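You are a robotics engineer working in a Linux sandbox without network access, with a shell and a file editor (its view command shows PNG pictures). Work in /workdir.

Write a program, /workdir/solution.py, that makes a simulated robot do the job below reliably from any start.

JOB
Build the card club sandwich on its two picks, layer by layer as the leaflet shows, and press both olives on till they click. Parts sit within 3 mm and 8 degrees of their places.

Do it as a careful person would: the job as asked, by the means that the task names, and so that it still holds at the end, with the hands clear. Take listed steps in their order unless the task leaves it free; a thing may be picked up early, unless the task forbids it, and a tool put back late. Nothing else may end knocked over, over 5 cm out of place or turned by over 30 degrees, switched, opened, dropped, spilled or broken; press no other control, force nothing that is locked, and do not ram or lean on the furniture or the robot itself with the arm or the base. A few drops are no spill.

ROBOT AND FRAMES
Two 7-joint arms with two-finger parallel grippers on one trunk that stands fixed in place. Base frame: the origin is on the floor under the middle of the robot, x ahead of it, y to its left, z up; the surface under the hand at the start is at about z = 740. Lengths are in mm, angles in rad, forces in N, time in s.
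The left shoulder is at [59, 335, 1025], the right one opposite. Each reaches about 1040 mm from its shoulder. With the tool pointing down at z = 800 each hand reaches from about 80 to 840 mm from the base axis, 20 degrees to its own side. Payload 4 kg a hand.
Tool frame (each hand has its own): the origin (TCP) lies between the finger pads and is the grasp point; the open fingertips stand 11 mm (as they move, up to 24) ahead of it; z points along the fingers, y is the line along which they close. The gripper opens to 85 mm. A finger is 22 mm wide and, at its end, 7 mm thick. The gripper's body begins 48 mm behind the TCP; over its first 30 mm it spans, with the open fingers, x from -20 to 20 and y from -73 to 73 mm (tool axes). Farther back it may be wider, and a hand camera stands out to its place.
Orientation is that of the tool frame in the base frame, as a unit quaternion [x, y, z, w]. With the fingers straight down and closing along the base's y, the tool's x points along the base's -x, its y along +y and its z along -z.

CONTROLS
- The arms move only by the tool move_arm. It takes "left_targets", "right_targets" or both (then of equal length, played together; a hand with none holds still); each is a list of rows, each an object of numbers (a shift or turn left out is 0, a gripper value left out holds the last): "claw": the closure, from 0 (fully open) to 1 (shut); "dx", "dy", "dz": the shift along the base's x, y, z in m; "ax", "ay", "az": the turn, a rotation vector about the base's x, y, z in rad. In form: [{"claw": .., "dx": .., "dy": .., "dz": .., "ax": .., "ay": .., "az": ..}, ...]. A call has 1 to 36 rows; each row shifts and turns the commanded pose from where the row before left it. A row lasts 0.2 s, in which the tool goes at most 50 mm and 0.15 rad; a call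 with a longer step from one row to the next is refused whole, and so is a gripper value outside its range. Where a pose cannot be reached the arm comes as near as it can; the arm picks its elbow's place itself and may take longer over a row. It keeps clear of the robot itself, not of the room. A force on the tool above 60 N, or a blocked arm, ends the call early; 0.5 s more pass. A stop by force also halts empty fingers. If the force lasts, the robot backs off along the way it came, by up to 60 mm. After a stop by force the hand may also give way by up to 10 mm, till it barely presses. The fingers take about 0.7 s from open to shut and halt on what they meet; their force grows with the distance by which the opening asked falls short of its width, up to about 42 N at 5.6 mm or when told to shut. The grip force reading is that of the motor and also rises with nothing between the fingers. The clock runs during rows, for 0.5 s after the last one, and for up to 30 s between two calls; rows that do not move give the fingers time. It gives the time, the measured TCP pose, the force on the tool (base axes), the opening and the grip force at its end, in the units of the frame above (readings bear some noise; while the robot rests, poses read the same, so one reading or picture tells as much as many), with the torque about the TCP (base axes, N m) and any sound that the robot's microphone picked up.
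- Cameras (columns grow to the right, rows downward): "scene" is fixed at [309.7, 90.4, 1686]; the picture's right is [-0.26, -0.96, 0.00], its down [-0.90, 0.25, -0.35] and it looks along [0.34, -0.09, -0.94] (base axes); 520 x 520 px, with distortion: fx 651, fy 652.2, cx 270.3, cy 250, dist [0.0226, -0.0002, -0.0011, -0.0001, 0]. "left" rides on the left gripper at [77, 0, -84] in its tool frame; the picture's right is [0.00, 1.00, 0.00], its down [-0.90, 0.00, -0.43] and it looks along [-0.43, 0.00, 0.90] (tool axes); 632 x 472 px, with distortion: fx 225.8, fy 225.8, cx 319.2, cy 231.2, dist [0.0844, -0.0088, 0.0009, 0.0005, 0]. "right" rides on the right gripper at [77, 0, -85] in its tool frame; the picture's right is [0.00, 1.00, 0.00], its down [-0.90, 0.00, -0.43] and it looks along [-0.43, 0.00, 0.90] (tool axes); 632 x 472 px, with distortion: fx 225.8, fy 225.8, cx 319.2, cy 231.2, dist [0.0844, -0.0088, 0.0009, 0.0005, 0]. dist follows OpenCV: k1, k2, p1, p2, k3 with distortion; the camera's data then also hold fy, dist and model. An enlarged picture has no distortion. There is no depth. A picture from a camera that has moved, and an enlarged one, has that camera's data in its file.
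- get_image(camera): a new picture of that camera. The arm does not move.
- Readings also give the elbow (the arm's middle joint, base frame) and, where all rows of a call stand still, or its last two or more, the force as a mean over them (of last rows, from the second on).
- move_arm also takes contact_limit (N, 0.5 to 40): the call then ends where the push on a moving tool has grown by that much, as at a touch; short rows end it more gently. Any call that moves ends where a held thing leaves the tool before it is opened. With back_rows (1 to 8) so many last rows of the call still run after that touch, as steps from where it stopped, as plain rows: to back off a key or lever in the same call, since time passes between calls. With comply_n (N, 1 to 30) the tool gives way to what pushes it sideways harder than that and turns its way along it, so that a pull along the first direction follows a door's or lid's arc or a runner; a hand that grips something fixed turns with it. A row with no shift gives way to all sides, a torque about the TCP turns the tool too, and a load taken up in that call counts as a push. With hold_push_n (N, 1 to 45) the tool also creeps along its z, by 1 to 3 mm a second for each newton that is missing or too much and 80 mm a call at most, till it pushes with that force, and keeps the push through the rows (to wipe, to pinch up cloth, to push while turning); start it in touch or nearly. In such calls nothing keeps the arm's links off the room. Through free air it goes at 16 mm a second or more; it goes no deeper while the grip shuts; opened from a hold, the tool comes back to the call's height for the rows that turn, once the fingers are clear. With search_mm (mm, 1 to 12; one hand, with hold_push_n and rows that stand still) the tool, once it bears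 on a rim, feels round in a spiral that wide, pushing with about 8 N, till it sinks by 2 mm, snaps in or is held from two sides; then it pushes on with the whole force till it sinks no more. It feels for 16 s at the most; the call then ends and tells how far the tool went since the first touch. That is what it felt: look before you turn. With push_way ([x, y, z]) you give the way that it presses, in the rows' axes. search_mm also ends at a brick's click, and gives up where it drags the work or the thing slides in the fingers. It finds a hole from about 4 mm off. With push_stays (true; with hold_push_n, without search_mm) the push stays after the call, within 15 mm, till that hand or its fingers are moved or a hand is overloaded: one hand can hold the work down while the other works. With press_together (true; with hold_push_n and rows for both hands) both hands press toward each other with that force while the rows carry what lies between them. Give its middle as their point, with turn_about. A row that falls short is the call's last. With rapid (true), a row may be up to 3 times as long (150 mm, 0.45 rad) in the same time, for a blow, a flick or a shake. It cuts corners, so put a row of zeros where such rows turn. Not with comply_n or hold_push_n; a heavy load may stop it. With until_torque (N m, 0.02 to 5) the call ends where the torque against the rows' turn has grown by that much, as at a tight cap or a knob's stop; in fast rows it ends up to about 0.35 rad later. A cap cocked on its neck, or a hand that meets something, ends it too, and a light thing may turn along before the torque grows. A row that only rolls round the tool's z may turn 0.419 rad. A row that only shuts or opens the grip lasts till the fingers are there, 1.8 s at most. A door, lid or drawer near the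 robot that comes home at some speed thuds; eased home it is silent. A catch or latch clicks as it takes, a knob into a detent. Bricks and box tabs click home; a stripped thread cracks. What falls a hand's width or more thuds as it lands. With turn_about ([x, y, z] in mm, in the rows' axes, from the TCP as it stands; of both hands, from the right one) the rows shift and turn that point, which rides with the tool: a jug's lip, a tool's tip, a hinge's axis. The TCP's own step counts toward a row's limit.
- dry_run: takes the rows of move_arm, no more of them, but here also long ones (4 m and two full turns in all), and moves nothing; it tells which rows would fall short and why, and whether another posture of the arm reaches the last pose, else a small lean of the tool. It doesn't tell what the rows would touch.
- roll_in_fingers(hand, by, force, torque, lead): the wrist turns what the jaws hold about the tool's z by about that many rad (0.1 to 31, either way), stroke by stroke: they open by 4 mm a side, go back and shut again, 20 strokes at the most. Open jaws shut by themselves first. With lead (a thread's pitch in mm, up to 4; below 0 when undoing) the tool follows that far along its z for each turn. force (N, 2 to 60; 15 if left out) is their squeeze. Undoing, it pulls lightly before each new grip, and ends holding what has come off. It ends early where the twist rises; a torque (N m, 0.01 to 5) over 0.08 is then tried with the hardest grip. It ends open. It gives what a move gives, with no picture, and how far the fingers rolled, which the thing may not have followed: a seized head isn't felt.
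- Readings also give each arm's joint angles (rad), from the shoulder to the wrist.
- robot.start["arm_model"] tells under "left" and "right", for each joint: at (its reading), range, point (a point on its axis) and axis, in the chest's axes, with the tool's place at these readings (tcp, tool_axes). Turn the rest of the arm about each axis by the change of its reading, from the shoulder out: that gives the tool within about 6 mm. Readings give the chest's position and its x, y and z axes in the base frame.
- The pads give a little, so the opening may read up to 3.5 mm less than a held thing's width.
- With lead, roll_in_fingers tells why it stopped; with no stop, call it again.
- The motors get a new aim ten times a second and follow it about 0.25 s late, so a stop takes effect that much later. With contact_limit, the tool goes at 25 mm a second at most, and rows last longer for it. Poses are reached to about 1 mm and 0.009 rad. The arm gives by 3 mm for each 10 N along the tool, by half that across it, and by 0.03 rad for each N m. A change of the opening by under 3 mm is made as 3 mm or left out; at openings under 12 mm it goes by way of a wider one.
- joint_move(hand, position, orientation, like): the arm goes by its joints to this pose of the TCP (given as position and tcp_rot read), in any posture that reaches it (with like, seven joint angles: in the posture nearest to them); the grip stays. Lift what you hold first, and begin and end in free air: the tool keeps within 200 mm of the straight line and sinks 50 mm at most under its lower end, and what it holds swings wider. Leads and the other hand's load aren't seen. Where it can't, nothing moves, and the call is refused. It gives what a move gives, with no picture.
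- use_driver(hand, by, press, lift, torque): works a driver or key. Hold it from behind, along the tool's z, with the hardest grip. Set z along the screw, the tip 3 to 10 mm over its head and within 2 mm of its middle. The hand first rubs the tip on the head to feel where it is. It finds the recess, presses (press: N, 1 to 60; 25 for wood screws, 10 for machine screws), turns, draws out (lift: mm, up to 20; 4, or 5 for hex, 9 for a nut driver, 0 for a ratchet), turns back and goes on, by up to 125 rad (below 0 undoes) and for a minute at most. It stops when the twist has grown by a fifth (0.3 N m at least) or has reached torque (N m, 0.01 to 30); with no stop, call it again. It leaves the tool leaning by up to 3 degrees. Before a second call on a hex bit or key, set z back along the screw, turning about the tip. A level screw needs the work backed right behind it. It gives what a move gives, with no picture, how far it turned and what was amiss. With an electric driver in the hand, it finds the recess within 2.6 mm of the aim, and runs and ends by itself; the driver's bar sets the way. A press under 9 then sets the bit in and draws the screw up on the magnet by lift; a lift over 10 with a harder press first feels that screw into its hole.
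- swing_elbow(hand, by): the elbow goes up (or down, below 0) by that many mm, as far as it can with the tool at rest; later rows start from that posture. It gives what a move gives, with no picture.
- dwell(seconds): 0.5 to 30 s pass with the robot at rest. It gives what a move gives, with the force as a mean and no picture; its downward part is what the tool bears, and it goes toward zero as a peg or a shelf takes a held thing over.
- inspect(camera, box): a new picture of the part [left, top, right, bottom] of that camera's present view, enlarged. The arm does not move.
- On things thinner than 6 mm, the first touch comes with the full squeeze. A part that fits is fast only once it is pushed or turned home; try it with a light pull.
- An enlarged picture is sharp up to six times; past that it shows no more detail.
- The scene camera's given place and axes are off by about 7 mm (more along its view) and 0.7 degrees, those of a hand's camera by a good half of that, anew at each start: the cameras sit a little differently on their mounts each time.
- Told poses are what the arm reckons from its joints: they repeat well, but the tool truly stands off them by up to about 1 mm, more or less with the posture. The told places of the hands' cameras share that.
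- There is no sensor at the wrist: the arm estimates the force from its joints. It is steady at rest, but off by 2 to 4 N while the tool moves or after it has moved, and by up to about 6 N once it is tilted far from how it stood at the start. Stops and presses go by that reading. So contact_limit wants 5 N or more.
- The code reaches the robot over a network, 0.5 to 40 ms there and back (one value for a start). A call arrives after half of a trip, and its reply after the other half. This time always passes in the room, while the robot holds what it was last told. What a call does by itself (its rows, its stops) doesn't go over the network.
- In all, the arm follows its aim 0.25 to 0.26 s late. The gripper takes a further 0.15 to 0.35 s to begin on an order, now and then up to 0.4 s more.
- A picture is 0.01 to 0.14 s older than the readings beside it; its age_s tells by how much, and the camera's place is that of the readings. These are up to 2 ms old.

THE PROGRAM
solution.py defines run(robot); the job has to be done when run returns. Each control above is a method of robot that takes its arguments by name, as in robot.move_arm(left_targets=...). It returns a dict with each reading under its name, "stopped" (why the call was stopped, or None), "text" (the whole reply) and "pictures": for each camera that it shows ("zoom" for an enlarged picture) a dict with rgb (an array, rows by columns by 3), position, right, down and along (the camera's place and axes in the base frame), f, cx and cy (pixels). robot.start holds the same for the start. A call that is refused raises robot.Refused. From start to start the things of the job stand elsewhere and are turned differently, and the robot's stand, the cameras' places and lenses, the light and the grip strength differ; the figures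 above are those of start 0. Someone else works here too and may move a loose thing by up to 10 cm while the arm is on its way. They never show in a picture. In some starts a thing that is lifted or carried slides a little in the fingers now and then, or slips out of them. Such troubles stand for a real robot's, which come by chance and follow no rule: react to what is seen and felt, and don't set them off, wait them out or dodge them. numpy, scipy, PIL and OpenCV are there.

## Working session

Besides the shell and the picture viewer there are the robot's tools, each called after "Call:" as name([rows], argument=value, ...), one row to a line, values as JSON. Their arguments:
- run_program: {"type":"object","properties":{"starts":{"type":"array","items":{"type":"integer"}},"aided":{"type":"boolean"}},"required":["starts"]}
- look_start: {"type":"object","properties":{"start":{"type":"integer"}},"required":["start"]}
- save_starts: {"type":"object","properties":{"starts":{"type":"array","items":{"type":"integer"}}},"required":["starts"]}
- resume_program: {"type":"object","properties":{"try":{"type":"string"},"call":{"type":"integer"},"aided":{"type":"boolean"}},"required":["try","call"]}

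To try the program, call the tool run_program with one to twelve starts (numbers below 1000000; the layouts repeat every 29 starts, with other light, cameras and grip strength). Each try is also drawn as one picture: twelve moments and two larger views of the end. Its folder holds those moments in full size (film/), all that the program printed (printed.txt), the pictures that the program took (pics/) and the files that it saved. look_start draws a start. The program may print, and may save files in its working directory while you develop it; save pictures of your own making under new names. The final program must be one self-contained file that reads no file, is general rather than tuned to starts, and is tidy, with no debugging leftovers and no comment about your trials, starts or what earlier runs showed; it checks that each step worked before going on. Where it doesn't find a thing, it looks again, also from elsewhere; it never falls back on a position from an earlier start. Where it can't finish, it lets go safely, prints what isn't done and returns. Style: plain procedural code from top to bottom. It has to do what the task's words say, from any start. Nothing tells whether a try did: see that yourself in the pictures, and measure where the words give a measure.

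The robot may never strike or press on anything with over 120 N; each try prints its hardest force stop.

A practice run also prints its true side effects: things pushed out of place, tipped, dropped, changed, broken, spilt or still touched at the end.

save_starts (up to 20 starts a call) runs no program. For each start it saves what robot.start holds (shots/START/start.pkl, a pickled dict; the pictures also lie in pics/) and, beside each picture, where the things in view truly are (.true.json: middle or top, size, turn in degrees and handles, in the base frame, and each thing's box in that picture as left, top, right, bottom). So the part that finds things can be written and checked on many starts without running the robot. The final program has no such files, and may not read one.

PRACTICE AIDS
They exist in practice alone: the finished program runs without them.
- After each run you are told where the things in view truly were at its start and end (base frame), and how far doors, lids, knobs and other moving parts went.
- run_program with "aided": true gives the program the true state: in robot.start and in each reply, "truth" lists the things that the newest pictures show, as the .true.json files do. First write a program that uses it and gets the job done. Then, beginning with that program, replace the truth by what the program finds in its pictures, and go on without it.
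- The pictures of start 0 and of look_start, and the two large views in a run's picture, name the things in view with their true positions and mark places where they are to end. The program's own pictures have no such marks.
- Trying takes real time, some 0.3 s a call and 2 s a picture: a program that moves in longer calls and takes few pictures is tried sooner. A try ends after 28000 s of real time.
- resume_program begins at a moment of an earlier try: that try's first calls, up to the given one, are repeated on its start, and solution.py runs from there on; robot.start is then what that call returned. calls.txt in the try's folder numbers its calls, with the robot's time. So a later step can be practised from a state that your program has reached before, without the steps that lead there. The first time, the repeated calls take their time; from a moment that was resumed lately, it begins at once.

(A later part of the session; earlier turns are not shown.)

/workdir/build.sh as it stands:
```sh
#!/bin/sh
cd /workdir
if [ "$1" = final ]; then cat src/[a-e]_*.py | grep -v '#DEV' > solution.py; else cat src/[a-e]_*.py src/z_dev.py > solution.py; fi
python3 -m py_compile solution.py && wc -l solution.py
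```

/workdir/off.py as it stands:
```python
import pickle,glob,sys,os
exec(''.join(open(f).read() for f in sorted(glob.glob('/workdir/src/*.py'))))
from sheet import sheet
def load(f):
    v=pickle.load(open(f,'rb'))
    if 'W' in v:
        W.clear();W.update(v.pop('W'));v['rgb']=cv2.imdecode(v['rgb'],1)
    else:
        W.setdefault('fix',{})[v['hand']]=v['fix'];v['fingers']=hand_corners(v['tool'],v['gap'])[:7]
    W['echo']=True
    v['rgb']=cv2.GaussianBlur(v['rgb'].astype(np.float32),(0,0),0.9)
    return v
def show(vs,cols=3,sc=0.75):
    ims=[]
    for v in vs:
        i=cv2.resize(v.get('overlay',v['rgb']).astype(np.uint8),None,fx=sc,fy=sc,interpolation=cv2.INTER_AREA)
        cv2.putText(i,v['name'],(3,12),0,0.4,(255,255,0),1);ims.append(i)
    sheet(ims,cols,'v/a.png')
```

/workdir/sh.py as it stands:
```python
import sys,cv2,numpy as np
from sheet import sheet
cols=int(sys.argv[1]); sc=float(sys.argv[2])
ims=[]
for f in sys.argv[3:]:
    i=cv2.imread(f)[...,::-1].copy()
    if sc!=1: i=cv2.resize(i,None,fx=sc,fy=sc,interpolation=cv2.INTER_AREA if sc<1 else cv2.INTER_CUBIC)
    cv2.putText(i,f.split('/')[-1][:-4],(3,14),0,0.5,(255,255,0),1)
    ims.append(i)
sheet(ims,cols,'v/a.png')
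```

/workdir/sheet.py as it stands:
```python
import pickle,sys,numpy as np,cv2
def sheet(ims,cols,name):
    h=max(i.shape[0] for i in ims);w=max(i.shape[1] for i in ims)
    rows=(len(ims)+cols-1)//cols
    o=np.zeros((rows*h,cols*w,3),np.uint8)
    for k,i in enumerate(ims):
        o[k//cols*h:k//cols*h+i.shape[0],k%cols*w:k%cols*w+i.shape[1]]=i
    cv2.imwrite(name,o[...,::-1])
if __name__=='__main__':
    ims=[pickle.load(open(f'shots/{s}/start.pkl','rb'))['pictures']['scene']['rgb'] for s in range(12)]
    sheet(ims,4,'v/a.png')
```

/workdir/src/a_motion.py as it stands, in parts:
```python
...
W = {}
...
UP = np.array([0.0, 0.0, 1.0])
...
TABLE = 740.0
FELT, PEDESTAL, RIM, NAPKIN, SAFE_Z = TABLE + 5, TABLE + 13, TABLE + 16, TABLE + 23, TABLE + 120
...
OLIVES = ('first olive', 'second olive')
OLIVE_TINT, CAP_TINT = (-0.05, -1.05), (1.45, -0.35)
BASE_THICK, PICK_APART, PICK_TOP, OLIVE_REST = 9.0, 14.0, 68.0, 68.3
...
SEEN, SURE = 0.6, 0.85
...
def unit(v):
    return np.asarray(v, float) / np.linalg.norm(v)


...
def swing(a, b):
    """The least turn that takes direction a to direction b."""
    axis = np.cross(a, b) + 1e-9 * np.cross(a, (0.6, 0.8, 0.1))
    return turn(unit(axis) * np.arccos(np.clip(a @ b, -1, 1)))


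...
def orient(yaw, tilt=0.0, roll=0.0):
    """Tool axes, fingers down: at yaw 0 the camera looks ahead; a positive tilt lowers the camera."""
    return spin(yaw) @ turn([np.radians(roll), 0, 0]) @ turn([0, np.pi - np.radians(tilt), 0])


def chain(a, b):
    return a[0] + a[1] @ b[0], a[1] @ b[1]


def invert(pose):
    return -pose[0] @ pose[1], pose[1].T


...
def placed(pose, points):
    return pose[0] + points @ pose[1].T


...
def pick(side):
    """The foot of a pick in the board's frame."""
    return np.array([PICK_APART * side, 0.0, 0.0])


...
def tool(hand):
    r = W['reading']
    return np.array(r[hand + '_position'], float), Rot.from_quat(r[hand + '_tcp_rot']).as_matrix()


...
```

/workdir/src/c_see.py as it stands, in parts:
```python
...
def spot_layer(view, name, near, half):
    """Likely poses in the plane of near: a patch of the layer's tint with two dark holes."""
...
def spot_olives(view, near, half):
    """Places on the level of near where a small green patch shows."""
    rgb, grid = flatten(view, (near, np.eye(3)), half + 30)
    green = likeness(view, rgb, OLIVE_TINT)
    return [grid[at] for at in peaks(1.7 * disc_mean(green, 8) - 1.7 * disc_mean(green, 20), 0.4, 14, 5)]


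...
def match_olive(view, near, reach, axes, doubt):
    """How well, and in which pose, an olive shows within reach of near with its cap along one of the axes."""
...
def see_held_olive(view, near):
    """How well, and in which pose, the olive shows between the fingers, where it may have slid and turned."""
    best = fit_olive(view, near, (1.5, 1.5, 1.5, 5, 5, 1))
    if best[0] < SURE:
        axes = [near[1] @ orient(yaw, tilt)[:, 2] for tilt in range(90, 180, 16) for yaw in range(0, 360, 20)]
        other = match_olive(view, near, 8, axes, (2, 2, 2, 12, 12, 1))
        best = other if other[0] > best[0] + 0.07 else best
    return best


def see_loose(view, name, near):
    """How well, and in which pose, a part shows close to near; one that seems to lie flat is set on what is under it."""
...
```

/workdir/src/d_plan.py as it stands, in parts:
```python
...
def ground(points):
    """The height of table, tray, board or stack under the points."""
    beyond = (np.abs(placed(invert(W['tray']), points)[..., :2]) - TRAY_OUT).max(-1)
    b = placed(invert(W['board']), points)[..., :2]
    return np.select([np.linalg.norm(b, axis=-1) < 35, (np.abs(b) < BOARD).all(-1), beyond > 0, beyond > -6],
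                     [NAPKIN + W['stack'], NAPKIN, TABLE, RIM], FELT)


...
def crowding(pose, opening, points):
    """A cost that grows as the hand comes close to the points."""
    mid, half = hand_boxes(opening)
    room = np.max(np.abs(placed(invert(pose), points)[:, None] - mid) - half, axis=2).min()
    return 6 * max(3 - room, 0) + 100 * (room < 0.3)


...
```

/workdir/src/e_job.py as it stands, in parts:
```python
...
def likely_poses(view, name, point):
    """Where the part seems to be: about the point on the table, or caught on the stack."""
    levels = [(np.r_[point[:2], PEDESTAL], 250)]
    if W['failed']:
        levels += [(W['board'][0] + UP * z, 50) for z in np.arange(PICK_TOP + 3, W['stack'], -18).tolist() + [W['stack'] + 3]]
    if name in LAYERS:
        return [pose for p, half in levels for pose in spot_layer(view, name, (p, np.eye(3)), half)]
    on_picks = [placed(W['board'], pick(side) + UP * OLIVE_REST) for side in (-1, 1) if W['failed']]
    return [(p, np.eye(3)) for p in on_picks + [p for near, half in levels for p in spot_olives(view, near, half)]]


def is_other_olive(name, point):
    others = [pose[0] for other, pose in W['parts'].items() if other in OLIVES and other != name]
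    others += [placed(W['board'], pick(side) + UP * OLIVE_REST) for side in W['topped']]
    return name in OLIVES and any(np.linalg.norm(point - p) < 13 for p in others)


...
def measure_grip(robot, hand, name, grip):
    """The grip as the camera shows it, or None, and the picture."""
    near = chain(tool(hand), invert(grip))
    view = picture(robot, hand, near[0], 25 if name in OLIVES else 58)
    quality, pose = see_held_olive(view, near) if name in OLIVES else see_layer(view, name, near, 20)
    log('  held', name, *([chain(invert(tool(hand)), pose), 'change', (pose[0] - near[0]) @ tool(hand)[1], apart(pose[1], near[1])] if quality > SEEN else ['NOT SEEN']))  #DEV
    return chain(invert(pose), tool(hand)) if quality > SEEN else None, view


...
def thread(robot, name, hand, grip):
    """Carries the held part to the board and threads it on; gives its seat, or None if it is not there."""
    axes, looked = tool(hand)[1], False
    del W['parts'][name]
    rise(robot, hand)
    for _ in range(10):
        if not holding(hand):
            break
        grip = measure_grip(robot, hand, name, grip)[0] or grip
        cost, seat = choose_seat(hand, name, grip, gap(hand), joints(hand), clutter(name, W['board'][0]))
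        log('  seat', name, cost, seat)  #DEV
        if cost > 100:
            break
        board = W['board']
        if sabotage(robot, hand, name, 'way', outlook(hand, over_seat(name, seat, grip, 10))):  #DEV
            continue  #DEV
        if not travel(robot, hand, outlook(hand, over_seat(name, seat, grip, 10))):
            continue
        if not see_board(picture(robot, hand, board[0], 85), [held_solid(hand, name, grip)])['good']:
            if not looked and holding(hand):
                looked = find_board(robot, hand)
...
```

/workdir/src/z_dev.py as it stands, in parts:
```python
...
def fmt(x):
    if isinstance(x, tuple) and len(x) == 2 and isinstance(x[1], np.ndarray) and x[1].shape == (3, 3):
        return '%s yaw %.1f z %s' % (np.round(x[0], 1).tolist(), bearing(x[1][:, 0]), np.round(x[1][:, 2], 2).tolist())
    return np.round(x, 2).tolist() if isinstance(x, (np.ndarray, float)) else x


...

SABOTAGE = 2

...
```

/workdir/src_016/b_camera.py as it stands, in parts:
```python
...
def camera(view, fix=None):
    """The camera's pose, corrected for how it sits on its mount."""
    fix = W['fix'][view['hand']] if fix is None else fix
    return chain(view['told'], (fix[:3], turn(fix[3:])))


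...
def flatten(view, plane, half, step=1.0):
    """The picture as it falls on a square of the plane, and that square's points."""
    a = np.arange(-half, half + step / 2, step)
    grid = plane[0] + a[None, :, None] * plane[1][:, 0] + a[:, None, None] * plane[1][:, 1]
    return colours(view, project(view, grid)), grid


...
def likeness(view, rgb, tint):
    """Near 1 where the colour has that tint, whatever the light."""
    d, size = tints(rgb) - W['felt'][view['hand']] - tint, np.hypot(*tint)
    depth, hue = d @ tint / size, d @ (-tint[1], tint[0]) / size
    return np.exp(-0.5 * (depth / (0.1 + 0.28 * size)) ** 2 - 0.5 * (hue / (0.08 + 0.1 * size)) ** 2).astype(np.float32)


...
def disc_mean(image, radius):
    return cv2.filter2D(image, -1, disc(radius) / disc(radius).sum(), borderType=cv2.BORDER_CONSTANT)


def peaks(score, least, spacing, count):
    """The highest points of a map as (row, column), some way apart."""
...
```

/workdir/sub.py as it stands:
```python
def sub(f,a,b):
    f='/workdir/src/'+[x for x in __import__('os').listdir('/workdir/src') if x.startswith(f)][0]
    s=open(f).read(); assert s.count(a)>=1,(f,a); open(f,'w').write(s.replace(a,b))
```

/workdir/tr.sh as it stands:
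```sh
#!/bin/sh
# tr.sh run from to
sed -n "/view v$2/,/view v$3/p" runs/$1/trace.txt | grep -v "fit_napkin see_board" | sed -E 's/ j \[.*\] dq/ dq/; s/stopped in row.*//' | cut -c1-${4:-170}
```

View /workdir/v/a.png

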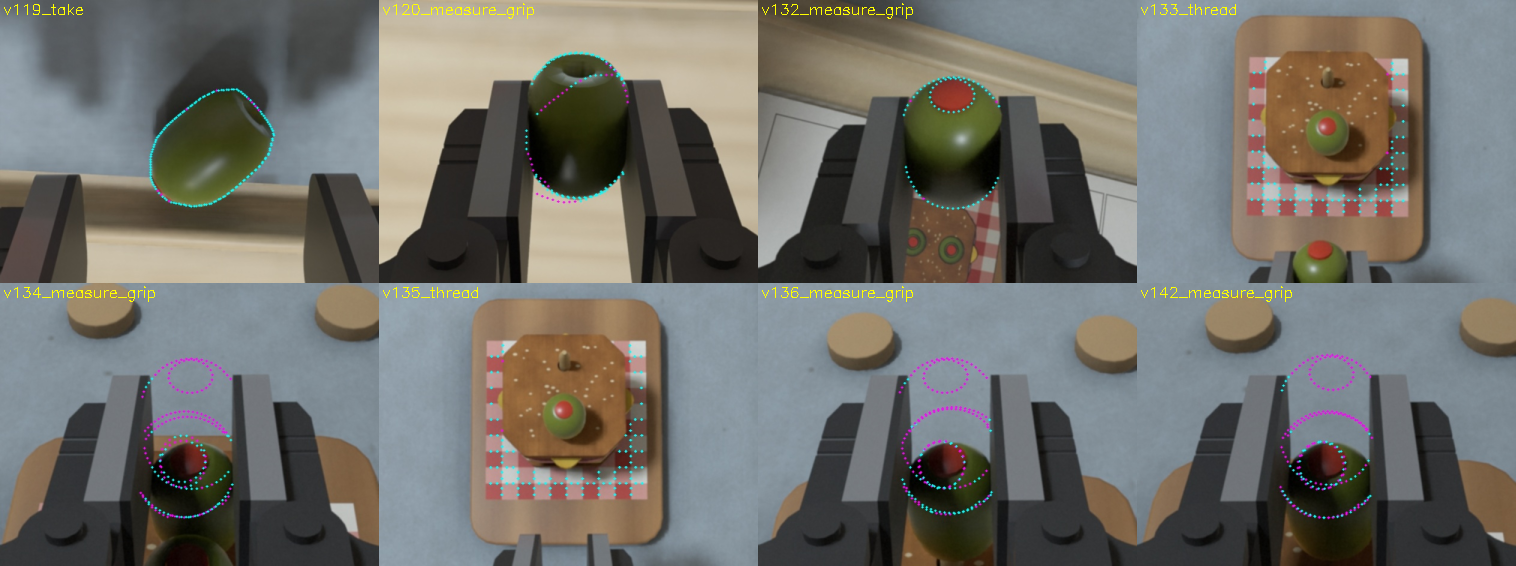

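```bash
cd /workdir && ./tr.sh 021_start30 102 127 170 | grep -v "fit_tray\|fit_napkin\|fit see_layer\|cross\|fit fit_olive\| claw " | tail -75;  ./tr.sh 021_start31 070 075 200 | grep -v "fit_tray\|fit_napkin\|fit see_layer\|cross"
```

```text
== first olive 1
  grasp first olive 11.07 right [763.4, -104.0, 771.7] yaw -126.7 z [0.15, 0.21, -0.97] 17.84
  t=558.2 move r [758.5, -110.7, 802.6] err [-0.3, -0.1, 0.2] F [-0.3, 0.4, -1.6] gap 30.8 0.1   
  view v103_take
    olive 684 0.98
  grasp first olive 13.67 right [767.4, -99.6, 771.7] yaw -126.4 z [0.15, 0.21, -0.97] 17.83
  t=560.1 move r [764.6, -103.3, 789.1] err [-0.6, -0.3, -0.5] F [-0.2, 0.9, -0.7] gap 30.8 0.1   
  t=561.6 move r [767.4, -99.6, 771.7] err [0.2, 0.1, -0.2] F [-0.2, 0.0, -1.5] gap 30.8 0.1   
  t=564.9 move r [767.6, -99.6, 885.9] err [0.0, 0.1, -0.0] F [-0.3, -0.5, -1.6] gap 17.6 43.5   
  view v104_measure_grip
  held first olive [5.3, -1.3, 16.2] yaw -63.6 z [0.96, 0.0, -0.29] change [0.22, -1.3, -0.67] 1.82
  seat first olive 3.87 [-14.0, 0.0, 68.3] yaw 60.0 z [0.0, 0.0, 1.0]
  view v105_thread
  t=574.9 move r [636.8, 46.5, 867.4] err [0.1, 0.0, 0.9] F [-1.8, -0.4, -0.5] gap 17.6 43.7   
SABOTAGE first olive near 0.56
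LOST first olive
  t=578.5 move r [636.9, 46.5, 898.2] err [0.0, 0.1, -0.3] F [-0.8, -0.8, -1.4] gap 0.0 31.3   
== first olive 2
  view v106_survey
  view v107_locate
    olive -546 0.25
  view v108_locate
    olive -503 0.16
  view v109_locate
    olive 1098 0.54
  view v110_locate
    olive 528 0.48
  view v111_locate
    olive 637 0.66
found first olive [639.0, 43.9, 802.8] yaw -20.7 z [-0.51, -0.76, 0.39]
  grasp first olive 81.84 left [640.1, 47.3, 816.8] yaw -18.8 z [-0.08, -0.23, -0.97] 26.08
  t=600.7 move l [642.6, 54.6, 847.8] err [-0.1, -0.1, 1.0] F [1.4, 0.5, -0.2] gap 38.8 0.1   
  view v112_take
    olive -62 0.21
== first olive 3
  t=602.1 move l [642.5, 54.5, 888.1] err [0.3, 0.6, -0.1] F [0.4, -0.3, -1.9] gap 38.8 0.0   
  view v113_survey
  view v114_locate
    olive -542 0.18
  view v115_locate
    olive -476 0.19
  view v116_locate
    olive 1091 0.54
  view v117_locate
    olive 524 0.49
  view v118_locate
    olive 642 0.64
found first olive [638.6, 43.7, 804.7] yaw -21.6 z [-0.52, -0.77, 0.37]
  grasp first olive 82.8 left [641.2, 46.0, 818.7] yaw -48.9 z [-0.18, -0.16, -0.97] 26.08
  t=615.2 move l [647.1, 51.1, 849.8] err [-0.2, -0.1, -0.3] F [0.8, 0.0, 0.8] gap 38.8 0.1   
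  view v119_take
    olive -489 0.16
== first olive 4
  t=616.6 move l [646.9, 51.0, 888.0] err [0.1, 0.0, 0.6] F [0.1, 0.0, -1.2] gap 38.8 0.1   
  view v120_survey
  view v121_locate
    olive -542 0.28
  view v122_locate
    olive -473 0.17
  view v123_locate
    olive 1109 0.68
  view v124_locate
    olive 529 0.46
  view v125_locate
    olive 653 0.51
found first olive [646.3, 45.7, 771.9] yaw -37.8 z [-0.61, -0.79, 0.0]
  grasp first olive 92.8 left [640.3, 53.6, 789.3] yaw 127.2 z [0.16, -0.21, -0.97] 26.07
  t=632.4 move l [635.3, 60.2, 820.2] err [-0.8, -0.8, 0.4] F [0.6, 1.3, 2.3] gap 38.8 0.1   
  view v126_take
    olive 1015 0.92
  grasp first olive 91.35 left [641.7, 53.3, 789.3] yaw 130.2 z [0.17, -0.2, -0.97] 26.07
  t=634.2 move l [638.7, 56.8, 806.7] err [0.7, 0.6, -0.0] F [1.6, 0.9, 0.3] gap 38.8 0.0   
  t=635.8 move l [641.7, 53.3, 789.3] err [-0.7, 0.0, 0.4] F [0.9, 0.8, 0.6] gap 38.8 0.1   
  t=638.9 move l [641.6, 52.8, 885.7] err [-0.2, 0.5, 0.0] F [0.9, 0.8, -1.1] gap 25.2 44.1   
  view v127_measure_grip
  view v070_survey
  view v071_locate
    fit see_threaded locate [695.8, 11.9, 800.1] yaw -89.6 z [-0.03, -0.02, 1.0] moved [-0.24, 0.27, 0.84] hit 61 / 109
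    threaded ham 0.0 [-0.24, 0.27, 0.84] 2.11
    fit see_threaded locate [695.8, 11.9, 800.1] yaw -89.6 z [-0.03, -0.02, 1.0] moved [-0.24, 0.27, 0.84] hit 62 / 109
    threaded ham 0.0 [-0.24, 0.27, 0.84] 2.13
  view v072_locate
    layer ham 0.92 0.92 1.0
found ham [654.0, -94.0, 747.5] yaw -91.3 z [0.0, 0.0, 1.0]
  grasp ham 33.34 right [654.0, -91.6, 766.4] yaw 88.7 z [0.0, 0.14, -0.99] 57.2
  t=354.9 claw r [543.2, -93.8, 1010.3] err [0.0, 0.0, 0.0] F [0.5, -1.4, -1.3] gap 70.3 0.1   
  t=365.4 move r [653.9, -96.1, 798.1] err [0.2, 0.1, -0.7] F [-0.2, 0.9, -1.9] gap 70.3 0.0   
  view v073_take
    layer ham 0.79 0.79 1.0
    layer ham 0.15 0.15 0.21
    layer ham 0.79 0.79 1.0
    layer ham 0.79 0.79 1.0
    layer ham 0.16 0.16 0.29
    layer ham 0.79 0.79 1.0
    layer ham 0.79 0.79 1.0
    layer ham 0.11 0.11 0.58
    layer ham 0.79 0.79 1.0
    layer ham 0.79 0.79 1.0
    layer ham 0.17 0.17 0.5
    layer ham 0.79 0.79 1.0
    layer ham 0.79 0.79 1.0
    layer ham 0.05 0.05 0.6
    layer ham 0.79 0.79 1.0
    layer ham 0.18 0.18 0.54
    layer ham 0.16 0.16 0.44
    layer ham 0.18 0.18 0.52
    layer ham 0.14 0.14 0.44
    layer ham 0.09 0.09 0.21
    layer ham 0.29 0.29 0.23
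    layer ham 0.24 0.24 0.23
    layer ham 0.14 0.14 0.19
    layer ham 0.29 0.29 0.1
    layer ham 0.12 0.12 0.42
    layer ham 0.14 0.14 0.35
    layer ham 0.31 0.31 0.21
    layer ham 0.26 0.26 1.0
    layer ham 0.24 0.24 0.31
    layer ham 0.23 0.23 1.0
    layer ham 0.18 0.18 0.75
    layer ham 0.18 0.18 0.38
    layer ham 0.19 0.19 0.75
    layer ham 0.79 0.79 1.0
    layer ham 0.29 0.29 0.31
    layer ham 0.79 0.79 1.0
    layer ham 0.5 0.5 0.33
    layer ham 0.05 0.05 0.48
    layer ham 0.32 0.57 0.12
  grasp ham 31.35 right [654.0, -91.8, 766.4] yaw 88.9 z [0.0, 0.14, -0.99] 57.2
  t=369.2 move r [653.9, -94.3, 784.2] err [0.6, 0.1, 0.5] F [0.6, -1.8, -2.1] gap 70.3 0.1   
  t=370.7 move r [654.0, -91.8, 766.4] err [-0.3, -0.5, -0.5] F [0.7, 0.3, -0.1] gap 70.3 0.1   
  t=372.5 claw r [653.3, -92.2, 766.3] err [0.0, 0.0, 0.0] F [1.2, 1.2, -1.7] gap 56.9 15.7   
  t=374.4 move r [653.3, -92.2, 880.6] err [0.6, 0.2, 0.5] F [0.6, -0.5, -1.4] gap 56.9 15.7   
  view v074_measure_grip
    layer ham 0.99 0.99 1.0
  held ham [-4.8, 0.6, 18.9] yaw 180.0 z [0.13, -0.0, -0.99] change [-0.33, 0.63, 0.56] 0.27
  seat ham inf None
set down ham [607.3, -186.6, 767.5] yaw 49.1 z [0.09, 0.1, -0.99]
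  t=381.9 move r [607.3, -186.6, 779.5] err [-0.2, 0.2, -0.3] F [-0.5, 1.5, -2.4] gap 56.9 16.1   
  t=383.4 move r [607.3, -186.6, 767.5] err [0.3, -0.4, -0.1] F [0.6, 1.2, -0.8] gap 56.9 15.8   
  t=384.5 claw r [607.6, -187.0, 767.4] err [0.0, 0.0, 0.0] F [0.7, 1.2, -0.8] gap 66.5 0.1   
  t=386.5 move r [607.6, -187.0, 878.4] err [-0.3, -0.2, 0.2] F [-0.2, 1.0, -1.7] gap 66.5 0.1   
== ham 2
  grasp ham 24.23 right [608.5, -190.8, 765.9] yaw -40.7 z [0.11, -0.09, -0.99] 60.0
  t=387.8 claw r [607.3, -187.1, 878.5] err [0.0, 0.0, 0.0] F [0.0, 1.0, -1.7] gap 73.2 0.0   
  t=397.5 move r [605.0, -187.9, 797.6] err [-0.3, -0.9, -0.3] F [1.3, 0.3, 0.4] gap 73.2 0.0   
  view v075_take
```

```bash
cd /workdir && d=runs/021_start30; python3 sh.py 4 0.6 $d/v109*.jpg $d/v111*.jpg $d/v123*.jpg $d/v126*.jpg
```

```text
(no output)
```

View /workdir/v/a.png

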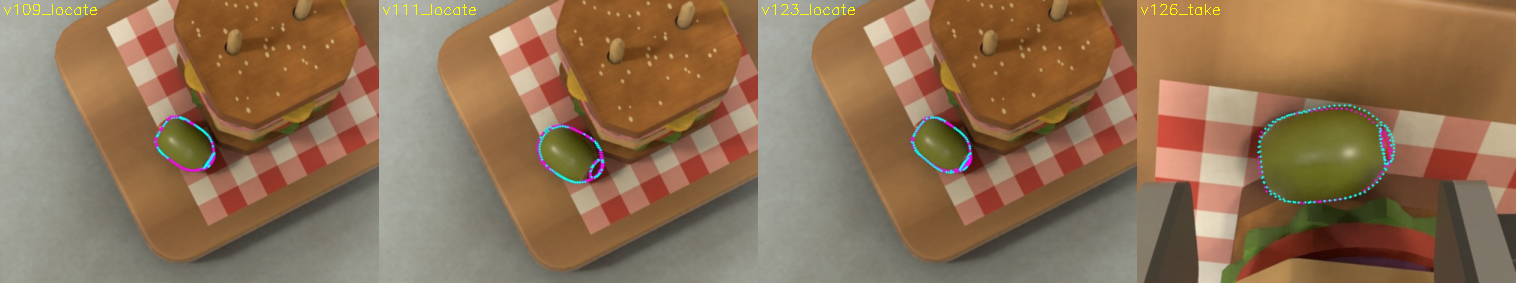

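```bash
cd /workdir && cat > ed.py <<'EOF'
from sub import sub
sub('c_', '''    """Places on the level of near where a small green patch shows."""
    rgb, grid = flatten(view, (near, np.eye(3)), half + 30)
    green = likeness(view, rgb, OLIVE_TINT)
    return [grid[at] for at in peaks(1.7 * disc_mean(green, 8) - 1.7 * disc_mean(green, 20), 0.4, 14, 5)]
''', '''    """Places within half of near where a small green patch shows, each taken along the line of sight to the ground."""
    rgb, grid = flatten(view, (near, np.eye(3)), half + 30)
    green, eye = likeness(view, rgb, OLIVE_TINT), camera(view)[0]
    fall = (np.arange(SAFE_Z, TABLE, -1.0) - eye[2]) / (near[2] - eye[2])
    lines = [eye + np.outer(fall, grid[at] - eye) for at in peaks(disc_mean(green, 8) - disc_mean(green, 20), 0.235, 14, 5)]
    return [line[np.argmax(line[:, 2] <= ground(line) + 9)] for line in lines]
''')
s=open('src/e_job.py').read()
a=s.index("    levels = [(np.r_[point[:2], PEDESTAL], 250)]"); b=s.index("def is_other_olive")
s=s[:a]+'''    near = np.r_[point[:2], PEDESTAL]
    if name in OLIVES:
        on_picks = [placed(W['board'], pick(side) + UP * OLIVE_REST) for side in (-1, 1) if W['failed']]
        return [(p, np.eye(3)) for p in on_picks + spot_olives(view, near, 250)]
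    heights = np.r_[np.arange(PICK_TOP + 3, W['stack'], -18), W['stack'] + 3] if W['failed'] else []
    levels = [(near, 250)] + [(W['board'][0] + UP * z, 50) for z in heights]
    return [pose for p, half in levels for pose in spot_layer(view, name, (p, np.eye(3)), half)]


'''+s[b:]
open('src/e_job.py','w').write(s)
sub('c_', '''    if best[0] < SURE:
        axes = [near[1] @ orient(yaw, tilt)[:, 2] for tilt in range(90, 180, 16) for yaw in range(0, 360, 20)]
        other = match_olive(view, near, 8, axes, (2, 2, 2, 12, 12, 1))
        best = other if other[0] > best[0] + 0.07 else best
    return best
''', '''    axes = [near[1] @ orient(yaw, tilt)[:, 2] for tilt in range(90, 180, 16) for yaw in range(0, 360, 20)]
    for enough, reach in ((SURE, 8), (SEEN, 20)):
        if best[0] < enough:
            other = match_olive(view, near, reach, axes, (reach / 4,) * 3 + (12, 12, 1))
            best = other if other[0] > best[0] + 0.07 else best
    return best
''')
sub('e_', '''    axes, looked = tool(hand)[1], False
''', '''    axes, looked, unseen = tool(hand)[1], False, 0
''')
sub('e_', '''        grip = measure_grip(robot, hand, name, grip)[0] or grip
''', '''        seen = measure_grip(robot, hand, name, grip)[0]
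        grip, unseen = seen or grip, 0 if seen else unseen + 1
''')
sub('e_', "        if cost > 100:\n", "        if cost > 100 or unseen > 1:\n")
sub('e_', "25 if name in OLIVES else 58)", "30 if name in OLIVES else 58)")
sub('d_', "axis=2).min()\n    return 6", "axis=2).min(initial=3)\n    return 6")
sub('z_', "SABOTAGE = 2", "SABOTAGE = 0")
EOF
python3 ed.py && ./build.sh && cat > t9.py <<'EOF'
exec(open('off.py').read())
log=lambda *a:None
G=lambda d,a:load(glob.glob('runs/%s/%s*.pkl'%(d,a))[0])
v=G('021_start30','v106'); c=likely_poses(v,'first olive',W['last seen']); v2=G('021_start30','v109')
for near in c: q,p=see_loose(v2,'first olive',near); print(fmt(near),round(q,2),fmt(p))
v=G('021_start28','v134')
near=chain(tool('right'),(np.array([5.7,0.7,15.3]),swing(UP,unit([0.96,0.01,-0.27]))))
q,p=see_held_olive(v,near); print(q,fmt(chain(invert(tool('right')),p)))
EOF
python3 t9.py
```

```text
1327 solution.py
[672.8, 27.3, 831.1] yaw 0.0 z [0.0, 0.0, 1.0] 0.0 [676.4, 28.0, 828.0] yaw -0.0 z [0.0, 0.0, 1.0]
[685.6, 2.4, 831.1] yaw 0.0 z [0.0, 0.0, 1.0] 0.0 [689.1, 4.5, 828.0] yaw 0.0 z [-0.0, 0.0, 1.0]
[738.4, -177.9, 754.0] yaw 0.0 z [0.0, 0.0, 1.0] 0.0 [735.6, -186.9, 757.0] yaw 0.0 z [0.0, 0.0, 1.0]
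[644.5, 45.4, 772.0] yaw 0.0 z [0.0, 0.0, 1.0] 0.77 [646.3, 45.3, 771.9] yaw -38.7 z [-0.62, -0.78, 0.0]
0.5802469135802469 [-13.2, 0.9, 18.5] yaw -176.8 z [0.94, -0.05, -0.33]
```

Call:
run_program(starts=[32,33,34,35,36,37,38,39,40,41,42,43])

```text
start 32: the program ran to its end; ended at 540 s after 297 calls; force stops 0; side effects: none; picture: runs/022_start32/film.png
truly, at the start (base frame, mm): sandwich board with two picks middle [673.0, -41.0, 788.0], turned -19.0 degrees; card lettuce leaf middle [705.0, -290.0, 755.0], turned -82.0 degrees; card tomato round middle [600.0, 110.0, 756.0], turned -102.0 degrees; card onion round middle [600.0, -190.0, 755.0], turned -75.0 degrees; pale card toast middle [705.0, 210.0, 757.0], turned -96.0 degrees; thick card ham middle [600.0, -290.0, 755.0], turned -80.0 degrees; thick card cheese middle [705.0, 110.0, 755.0], turned -104.0 degrees; seeded card toast middle [600.0, 210.0, 757.0], turned -85.0 degrees; wooden olive middle [803.0, -135.0, 749.0], turned 75.0 degrees; wooden olive middle [805.0, -196.0, 749.0], turned 93.0 degrees; sandwich project tray middle [645.0, -40.0, 748.0], turned -90.0 degrees
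truly, at the end (base frame, mm): sandwich board with two picks middle [674.0, -42.0, 788.0], turned -19.0 degrees; card lettuce leaf middle [673.0, -42.0, 774.0], turned -19.0 degrees; card tomato round middle [674.0, -43.0, 780.0], turned 161.0 degrees; card onion round middle [674.0, -42.0, 785.0], turned -19.0 degrees; pale card toast middle [673.0, -42.0, 792.0], turned -19.0 degrees; thick card ham middle [674.0, -42.0, 799.0], turned -19.0 degrees; thick card cheese middle [674.0, -42.0, 804.0], turned 161.0 degrees; seeded card toast middle [673.0, -43.0, 811.0], turned -19.0 degrees; wooden olive middle [660.0, -38.0, 830.0], turned 159.0 degrees; wooden olive middle [687.0, -47.0, 830.0], turned -87.0 degrees
The sandwich is built and both olives have clicked.

start 33: the program ran to its end; ended at 506 s after 296 calls; force stops 0; side effects: none; picture: runs/022_start33/film.png
truly, at the start (base frame, mm): sandwich board with two picks middle [663.0, -146.0, 788.0], turned 132.0 degrees; card lettuce leaf middle [705.0, -390.0, 755.0], turned -82.0 degrees; card tomato round middle [600.0, 10.0, 756.0], turned -102.0 degrees; card onion round middle [600.0, -290.0, 755.0], turned -75.0 degrees; pale card toast middle [705.0, 110.0, 757.0], turned -96.0 degrees; thick card ham middle [600.0, -390.0, 755.0], turned -80.0 degrees; thick card cheese middle [705.0, 10.0, 755.0], turned -104.0 degrees; seeded card toast middle [600.0, 110.0, 757.0], turned -85.0 degrees; wooden olive middle [726.0, -306.0, 754.0], turned 0.0 degrees; wooden olive middle [765.0, -324.0, 754.0], turned 135.0 degrees; sandwich project tray middle [645.0, -140.0, 748.0], turned -90.0 degrees
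truly, at the end (base frame, mm): sandwich board with two picks middle [665.0, -146.0, 788.0], turned 132.0 degrees; card lettuce leaf middle [665.0, -145.0, 774.0], turned -47.0 degrees; card tomato round middle [665.0, -145.0, 780.0], turned -48.0 degrees; card onion round middle [664.0, -146.0, 785.0], turned -48.0 degrees; pale card toast middle [664.0, -146.0, 792.0], turned -48.0 degrees; thick card ham middle [664.0, -145.0, 799.0], turned -48.0 degrees; thick card cheese middle [665.0, -145.0, 804.0], turned -47.0 degrees; seeded card toast middle [665.0, -145.0, 811.0], turned -47.0 degrees; wooden olive middle [674.0, -156.0, 830.0], turned -74.0 degrees; wooden olive middle [655.0, -135.0, 830.0], turned -171.0 degrees
The sandwich is built and both olives have clicked.

start 34: the program ran to its end; ended at 494 s after 287 calls; force stops 0; side effects: none; picture: runs/022_start34/film.png
truly, at the start (base frame, mm): sandwich board with two picks middle [645.0, 10.0, 788.0], turned -90.0 degrees; card lettuce leaf middle [705.0, -240.0, 755.0], turned -82.0 degrees; card tomato round middle [600.0, 160.0, 756.0], turned -102.0 degrees; card onion round middle [600.0, -140.0, 755.0], turned -75.0 degrees; pale card toast middle [705.0, 260.0, 757.0], turned -96.0 degrees; thick card ham middle [600.0, -240.0, 755.0], turned -80.0 degrees; thick card cheese middle [705.0, 160.0, 755.0], turned -104.0 degrees; seeded card toast middle [600.0, 260.0, 757.0], turned -85.0 degrees; wooden olive middle [799.0, -36.0, 749.0], turned 95.0 degrees; wooden olive middle [802.0, -183.0, 749.0], turned 135.0 degrees; sandwich project tray middle [645.0, 10.0, 748.0], turned -90.0 degrees
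truly, at the end (base frame, mm): sandwich board with two picks middle [646.0, 10.0, 788.0], turned -89.0 degrees; card lettuce leaf middle [646.0, 10.0, 774.0], turned -89.0 degrees; card tomato round middle [646.0, 10.0, 780.0], turned -89.0 degrees; card onion round middle [647.0, 10.0, 785.0], turned -89.0 degrees; pale card toast middle [646.0, 10.0, 792.0], turned -89.0 degrees; thick card ham middle [646.0, 10.0, 799.0], turned -90.0 degrees; thick card cheese middle [646.0, 9.0, 804.0], turned -90.0 degrees; seeded card toast middle [646.0, 10.0, 811.0], turned -90.0 degrees; wooden olive middle [646.0, 24.0, 830.0], turned -99.0 degrees; wooden olive middle [646.0, -4.0, 830.0], turned -94.0 degrees
The sandwich is built and both olives have clicked.

start 35: the program ran to its end; ended at 512 s after 286 calls; force stops 0; side effects: none; picture: runs/022_start35/film.png
truly, at the start (base frame, mm): sandwich board with two picks middle [620.0, -162.0, 788.0], turned -100.0 degrees; card lettuce leaf middle [711.0, -416.0, 755.0], turned -81.0 degrees; card tomato round middle [602.0, -17.0, 756.0], turned -101.0 degrees; card onion round middle [605.0, -317.0, 755.0], turned -74.0 degrees; pale card toast middle [706.0, 84.0, 757.0], turned -95.0 degrees; thick card ham middle [606.0, -417.0, 755.0], turned -79.0 degrees; thick card cheese middle [707.0, -16.0, 755.0], turned -103.0 degrees; seeded card toast middle [601.0, 83.0, 757.0], turned -84.0 degrees; wooden olive middle [762.0, -295.0, 754.0], turned -110.0 degrees; wooden olive middle [773.0, -346.0, 754.0], turned 116.0 degrees; sandwich project tray middle [648.0, -167.0, 748.0], turned -89.0 degrees
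truly, at the end (base frame, mm): sandwich board with two picks middle [706.0, -187.0, 788.0], turned -101.0 degrees; card lettuce leaf middle [706.0, -187.0, 774.0], turned -101.0 degrees; card tomato round middle [706.0, -186.0, 780.0], turned -100.0 degrees; card onion round middle [706.0, -187.0, 785.0], turned -100.0 degrees; pale card toast middle [705.0, -187.0, 792.0], turned -101.0 degrees; thick card ham middle [706.0, -187.0, 799.0], turned -101.0 degrees; thick card cheese middle [706.0, -187.0, 804.0], turned -101.0 degrees; seeded card toast middle [706.0, -186.0, 811.0], turned -101.0 degrees; wooden olive middle [703.0, -201.0, 830.0], turned -86.0 degrees; wooden olive middle [709.0, -173.0, 830.0], turned -106.0 degrees
The sandwich is built and both olives have clicked.

start 36: the program ran to its end; ended at 548 s after 306 calls; force stops 0; side effects: none; picture: runs/022_start36/film.png
truly, at the start (base frame, mm): sandwich board with two picks middle [618.0, -59.0, 788.0], turned 83.0 degrees; card lettuce leaf middle [705.0, -290.0, 755.0], turned -82.0 degrees; card tomato round middle [600.0, 110.0, 756.0], turned -102.0 degrees; card onion round middle [600.0, -190.0, 755.0], turned -75.0 degrees; pale card toast middle [705.0, 210.0, 757.0], turned -96.0 degrees; thick card ham middle [600.0, -290.0, 755.0], turned -80.0 degrees; thick card cheese middle [705.0, 110.0, 755.0], turned -104.0 degrees; seeded card toast middle [600.0, 210.0, 757.0], turned -85.0 degrees; wooden olive middle [766.0, -174.0, 754.0], turned 136.0 degrees; wooden olive middle [722.0, -222.0, 754.0], turned -105.0 degrees; sandwich project tray middle [645.0, -40.0, 748.0], turned -90.0 degrees
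truly, at the end (base frame, mm): sandwich board with two picks middle [680.0, -67.0, 788.0], turned 83.0 degrees; card lettuce leaf middle [679.0, -67.0, 774.0], turned -96.0 degrees; card tomato round middle [679.0, -67.0, 780.0], turned -96.0 degrees; card onion round middle [680.0, -67.0, 785.0], turned -97.0 degrees; pale card toast middle [680.0, -66.0, 792.0], turned -96.0 degrees; thick card ham middle [680.0, -67.0, 799.0], turned -96.0 degrees; thick card cheese middle [680.0, -67.0, 804.0], turned -96.0 degrees; seeded card toast middle [680.0, -67.0, 811.0], turned -96.0 degrees; wooden olive middle [678.0, -80.0, 830.0], turned 75.0 degrees; wooden olive middle [681.0, -53.0, 830.0], turned 145.0 degrees
The sandwich is built and both olives have clicked.

start 37: the program ran to its end; ended at 437 s after 254 calls; force stops 0; side effects: none; picture: runs/022_start37/film.png
truly, at the start (base frame, mm): sandwich board with two picks middle [676.0, -57.0, 788.0], turned -16.0 degrees; card lettuce leaf middle [705.0, -290.0, 755.0], turned -82.0 degrees; card tomato round middle [600.0, 110.0, 756.0], turned -102.0 degrees; card onion round middle [600.0, -190.0, 755.0], turned -75.0 degrees; pale card toast middle [705.0, 210.0, 757.0], turned -96.0 degrees; thick card ham middle [600.0, -290.0, 755.0], turned -80.0 degrees; thick card cheese middle [705.0, 110.0, 755.0], turned -104.0 degrees; seeded card toast middle [600.0, 210.0, 757.0], turned -85.0 degrees; wooden olive middle [692.0, -161.0, 754.0], turned -122.0 degrees; wooden olive middle [710.0, -220.0, 757.0], turned 90.0 degrees; sandwich project tray middle [645.0, -40.0, 748.0], turned -90.0 degrees
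truly, at the end (base frame, mm): sandwich board with two picks middle [676.0, -58.0, 788.0], turned -17.0 degrees; card lettuce leaf middle [676.0, -58.0, 774.0], turned -19.0 degrees; card tomato round middle [676.0, -58.0, 780.0], turned 163.0 degrees; card onion round middle [677.0, -58.0, 785.0], turned -16.0 degrees; pale card toast middle [677.0, -58.0, 792.0], turned -16.0 degrees; thick card ham middle [676.0, -59.0, 799.0], turned -18.0 degrees; thick card cheese middle [676.0, -59.0, 804.0], turned 162.0 degrees; seeded card toast middle [676.0, -59.0, 811.0], turned -18.0 degrees; wooden olive middle [690.0, -62.0, 830.0], turned -78.0 degrees; wooden olive middle [663.0, -54.0, 830.0], turned 117.0 degrees
The sandwich is built and both olives have clicked.

start 38: the program ran to its end; ended at 492 s after 276 calls; force stops 0; side effects: none; picture: runs/022_start38/film.png
truly, at the start (base frame, mm): sandwich board with two picks middle [674.0, 5.0, 788.0], turned 77.0 degrees; card lettuce leaf middle [705.0, -240.0, 755.0], turned -82.0 degrees; card tomato round middle [600.0, 160.0, 756.0], turned -102.0 degrees; card onion round middle [600.0, -140.0, 755.0], turned -75.0 degrees; pale card toast middle [705.0, 260.0, 757.0], turned -96.0 degrees; thick card ham middle [600.0, -240.0, 755.0], turned -80.0 degrees; thick card cheese middle [705.0, 160.0, 755.0], turned -104.0 degrees; seeded card toast middle [600.0, 260.0, 757.0], turned -85.0 degrees; wooden olive middle [803.0, -77.0, 749.0], turned 75.0 degrees; wooden olive middle [710.0, -170.0, 757.0], turned 90.0 degrees; sandwich project tray middle [645.0, 10.0, 748.0], turned -90.0 degrees
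truly, at the end (base frame, mm): sandwich board with two picks middle [674.0, 5.0, 788.0], turned 77.0 degrees; card lettuce leaf middle [674.0, 5.0, 774.0], turned -103.0 degrees; card tomato round middle [675.0, 5.0, 780.0], turned -103.0 degrees; card onion round middle [675.0, 5.0, 785.0], turned -103.0 degrees; pale card toast middle [674.0, 5.0, 792.0], turned -102.0 degrees; thick card ham middle [674.0, 5.0, 799.0], turned -102.0 degrees; thick card cheese middle [674.0, 5.0, 804.0], turned -102.0 degrees; seeded card toast middle [674.0, 5.0, 811.0], turned -102.0 degrees; wooden olive middle [671.0, -9.0, 830.0], turned 64.0 degrees; wooden olive middle [677.0, 19.0, 830.0], turned 107.0 degrees
The sandwich is built and both olives have clicked.

start 39: the program ran to its end; ended at 464 s after 264 calls; force stops 0; side effects: none; picture: runs/022_start39/film.png
truly, at the start (base frame, mm): sandwich board with two picks middle [653.0, -15.0, 788.0], turned -13.0 degrees; card lettuce leaf middle [711.0, -284.0, 755.0], turned -81.0 degrees; card tomato round middle [599.0, 114.0, 756.0], turned -101.0 degrees; card onion round middle [604.0, -186.0, 755.0], turned -74.0 degrees; pale card toast middle [702.0, 216.0, 757.0], turned -95.0 degrees; thick card ham middle [606.0, -286.0, 755.0], turned -79.0 degrees; thick card cheese middle [704.0, 116.0, 755.0], turned -103.0 degrees; seeded card toast middle [597.0, 214.0, 757.0], turned -84.0 degrees; wooden olive middle [723.0, -133.0, 754.0], turned -83.0 degrees; wooden olive middle [747.0, -184.0, 754.0], turned 147.0 degrees; sandwich project tray middle [646.0, -35.0, 748.0], turned -89.0 degrees
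truly, at the end (base frame, mm): sandwich board with two picks middle [656.0, -15.0, 788.0], turned -13.0 degrees; card lettuce leaf middle [656.0, -15.0, 774.0], turned -14.0 degrees; card tomato round middle [656.0, -15.0, 780.0], turned 166.0 degrees; card onion round middle [656.0, -15.0, 785.0], turned -15.0 degrees; pale card toast middle [656.0, -14.0, 792.0], turned 166.0 degrees; thick card ham middle [656.0, -14.0, 799.0], turned -14.0 degrees; thick card cheese middle [656.0, -15.0, 804.0], turned 167.0 degrees; seeded card toast middle [656.0, -15.0, 811.0], turned -13.0 degrees; wooden olive middle [642.0, -11.0, 830.0], turned 151.0 degrees; wooden olive middle [669.0, -18.0, 830.0], turned -104.0 degrees
The sandwich is built and both olives have clicked.

start 40: the program ran to its end; ended at 495 s after 289 calls; force stops 0; side effects: none; picture: runs/022_start40/film.png
truly, at the start (base frame, mm): sandwich board with two picks middle [693.0, -9.0, 788.0], turned -90.0 degrees; card lettuce leaf middle [753.0, -259.0, 755.0], turned -82.0 degrees; card tomato round middle [648.0, 141.0, 756.0], turned -102.0 degrees; card onion round middle [648.0, -159.0, 755.0], turned -75.0 degrees; pale card toast middle [753.0, 241.0, 757.0], turned -96.0 degrees; thick card ham middle [648.0, -259.0, 755.0], turned -80.0 degrees; thick card cheese middle [753.0, 141.0, 755.0], turned -104.0 degrees; seeded card toast middle [648.0, 241.0, 757.0], turned -85.0 degrees; wooden olive middle [804.0, -144.0, 754.0], turned 7.0 degrees; wooden olive middle [722.0, -178.0, 754.0], turned 112.0 degrees; sandwich project tray middle [693.0, -9.0, 748.0], turned -90.0 degrees
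truly, at the end (base frame, mm): sandwich board with two picks middle [692.0, -9.0, 788.0], turned -90.0 degrees; card lettuce leaf middle [692.0, -9.0, 774.0], turned -90.0 degrees; card tomato round middle [692.0, -9.0, 780.0], turned -91.0 degrees; card onion round middle [692.0, -9.0, 785.0], turned -91.0 degrees; pale card toast middle [692.0, -9.0, 792.0], turned -91.0 degrees; thick card ham middle [693.0, -9.0, 799.0], turned -90.0 degrees; thick card cheese middle [693.0, -9.0, 804.0], turned -90.0 degrees; seeded card toast middle [693.0, -10.0, 811.0], turned -90.0 degrees; wooden olive middle [692.0, -23.0, 830.0], turned -104.0 degrees; wooden olive middle [692.0, 5.0, 830.0], turned -109.0 degrees
The sandwich is built and both olives have clicked.

start 41: the program ran to its end; ended at 459 s after 260 calls; force stops 0; side effects: none; picture: runs/022_start41/film.png
truly, at the start (base frame, mm): sandwich board with two picks middle [624.0, -22.0, 788.0], turned 89.0 degrees; card lettuce leaf middle [705.0, -290.0, 755.0], turned -82.0 degrees; card tomato round middle [600.0, 110.0, 756.0], turned -102.0 degrees; card onion round middle [600.0, -190.0, 755.0], turned -75.0 degrees; pale card toast middle [705.0, 210.0, 757.0], turned -96.0 degrees; thick card ham middle [600.0, -290.0, 755.0], turned -80.0 degrees; thick card cheese middle [705.0, 110.0, 755.0], turned -104.0 degrees; seeded card toast middle [600.0, 210.0, 757.0], turned -85.0 degrees; wooden olive middle [803.0, -163.0, 749.0], turned 169.0 degrees; wooden olive middle [743.0, -160.0, 754.0], turned 62.0 degrees; sandwich project tray middle [645.0, -40.0, 748.0], turned -90.0 degrees
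truly, at the end (base frame, mm): sandwich board with two picks middle [627.0, -21.0, 788.0], turned 91.0 degrees; card lettuce leaf middle [627.0, -21.0, 774.0], turned -89.0 degrees; card tomato round middle [628.0, -21.0, 780.0], turned -90.0 degrees; card onion round middle [628.0, -20.0, 785.0], turned -90.0 degrees; pale card toast middle [627.0, -20.0, 792.0], turned -89.0 degrees; thick card ham middle [628.0, -21.0, 799.0], turned -89.0 degrees; thick card cheese middle [627.0, -21.0, 804.0], turned -90.0 degrees; seeded card toast middle [627.0, -21.0, 811.0], turned -90.0 degrees; wooden olive middle [627.0, -7.0, 830.0], turned -77.0 degrees; wooden olive middle [627.0, -35.0, 830.0], turned -91.0 degrees
The sandwich is built and both olives have clicked.

start 42: the program ran to its end; ended at 482 s after 277 calls; force stops 0; side effects: none; picture: runs/022_start42/film.png
truly, at the start (base frame, mm): sandwich board with two picks middle [645.0, -40.0, 788.0], turned -90.0 degrees; card lettuce leaf middle [705.0, -290.0, 755.0], turned -82.0 degrees; card tomato round middle [600.0, 110.0, 756.0], turned -102.0 degrees; card onion round middle [600.0, -190.0, 755.0], turned -75.0 degrees; pale card toast middle [705.0, 210.0, 757.0], turned -96.0 degrees; thick card ham middle [600.0, -290.0, 755.0], turned -80.0 degrees; thick card cheese middle [705.0, 110.0, 755.0], turned -104.0 degrees; seeded card toast middle [600.0, 210.0, 757.0], turned -85.0 degrees; wooden olive middle [798.0, -165.0, 749.0], turned -28.0 degrees; wooden olive middle [753.0, -213.0, 754.0], turned -155.0 degrees; sandwich project tray middle [645.0, -40.0, 748.0], turned -90.0 degrees
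truly, at the end (base frame, mm): sandwich board with two picks middle [647.0, -40.0, 788.0], turned -90.0 degrees; card lettuce leaf middle [647.0, -40.0, 774.0], turned -91.0 degrees; card tomato round middle [647.0, -40.0, 780.0], turned -91.0 degrees; card onion round middle [647.0, -40.0, 785.0], turned -91.0 degrees; pale card toast middle [647.0, -40.0, 792.0], turned -91.0 degrees; thick card ham middle [647.0, -40.0, 799.0], turned -91.0 degrees; thick card cheese middle [647.0, -40.0, 804.0], turned -90.0 degrees; seeded card toast middle [647.0, -40.0, 811.0], turned -90.0 degrees; wooden olive middle [647.0, -54.0, 830.0], turned -59.0 degrees; wooden olive middle [647.0, -26.0, 830.0], turned 151.0 degrees
The sandwich is built and both olives have clicked.

start 43: the program ran to its end; ended at 474 s after 276 calls; force stops 0; side effects: none; picture: runs/022_start43/film.png
truly, at the start (base frame, mm): sandwich board with two picks middle [647.0, -58.0, 788.0], turned -90.0 degrees; card lettuce leaf middle [709.0, -308.0, 755.0], turned -82.0 degrees; card tomato round middle [602.0, 92.0, 756.0], turned -102.0 degrees; card onion round middle [603.0, -208.0, 755.0], turned -75.0 degrees; pale card toast middle [706.0, 192.0, 757.0], turned -96.0 degrees; thick card ham middle [604.0, -308.0, 755.0], turned -80.0 degrees; thick card cheese middle [707.0, 92.0, 755.0], turned -104.0 degrees; seeded card toast middle [601.0, 192.0, 757.0], turned -85.0 degrees; wooden olive middle [745.0, -88.0, 754.0], turned 162.0 degrees; wooden olive middle [687.0, -203.0, 754.0], turned 38.0 degrees; sandwich project tray middle [647.0, -58.0, 748.0], turned -90.0 degrees
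truly, at the end (base frame, mm): sandwich board with two picks middle [649.0, -58.0, 788.0], turned -90.0 degrees; card lettuce leaf middle [649.0, -58.0, 774.0], turned -89.0 degrees; card tomato round middle [649.0, -58.0, 780.0], turned -90.0 degrees; card onion round middle [649.0, -58.0, 785.0], turned -89.0 degrees; pale card toast middle [649.0, -58.0, 792.0], turned -89.0 degrees; thick card ham middle [649.0, -58.0, 799.0], turned -90.0 degrees; thick card cheese middle [649.0, -58.0, 804.0], turned -90.0 degrees; seeded card toast middle [649.0, -58.0, 811.0], turned -90.0 degrees; wooden olive middle [649.0, -44.0, 830.0], turned -92.0 degrees; wooden olive middle [649.0, -72.0, 830.0], turned -87.0 degrees
The sandwich is built and both olives have clicked.
```

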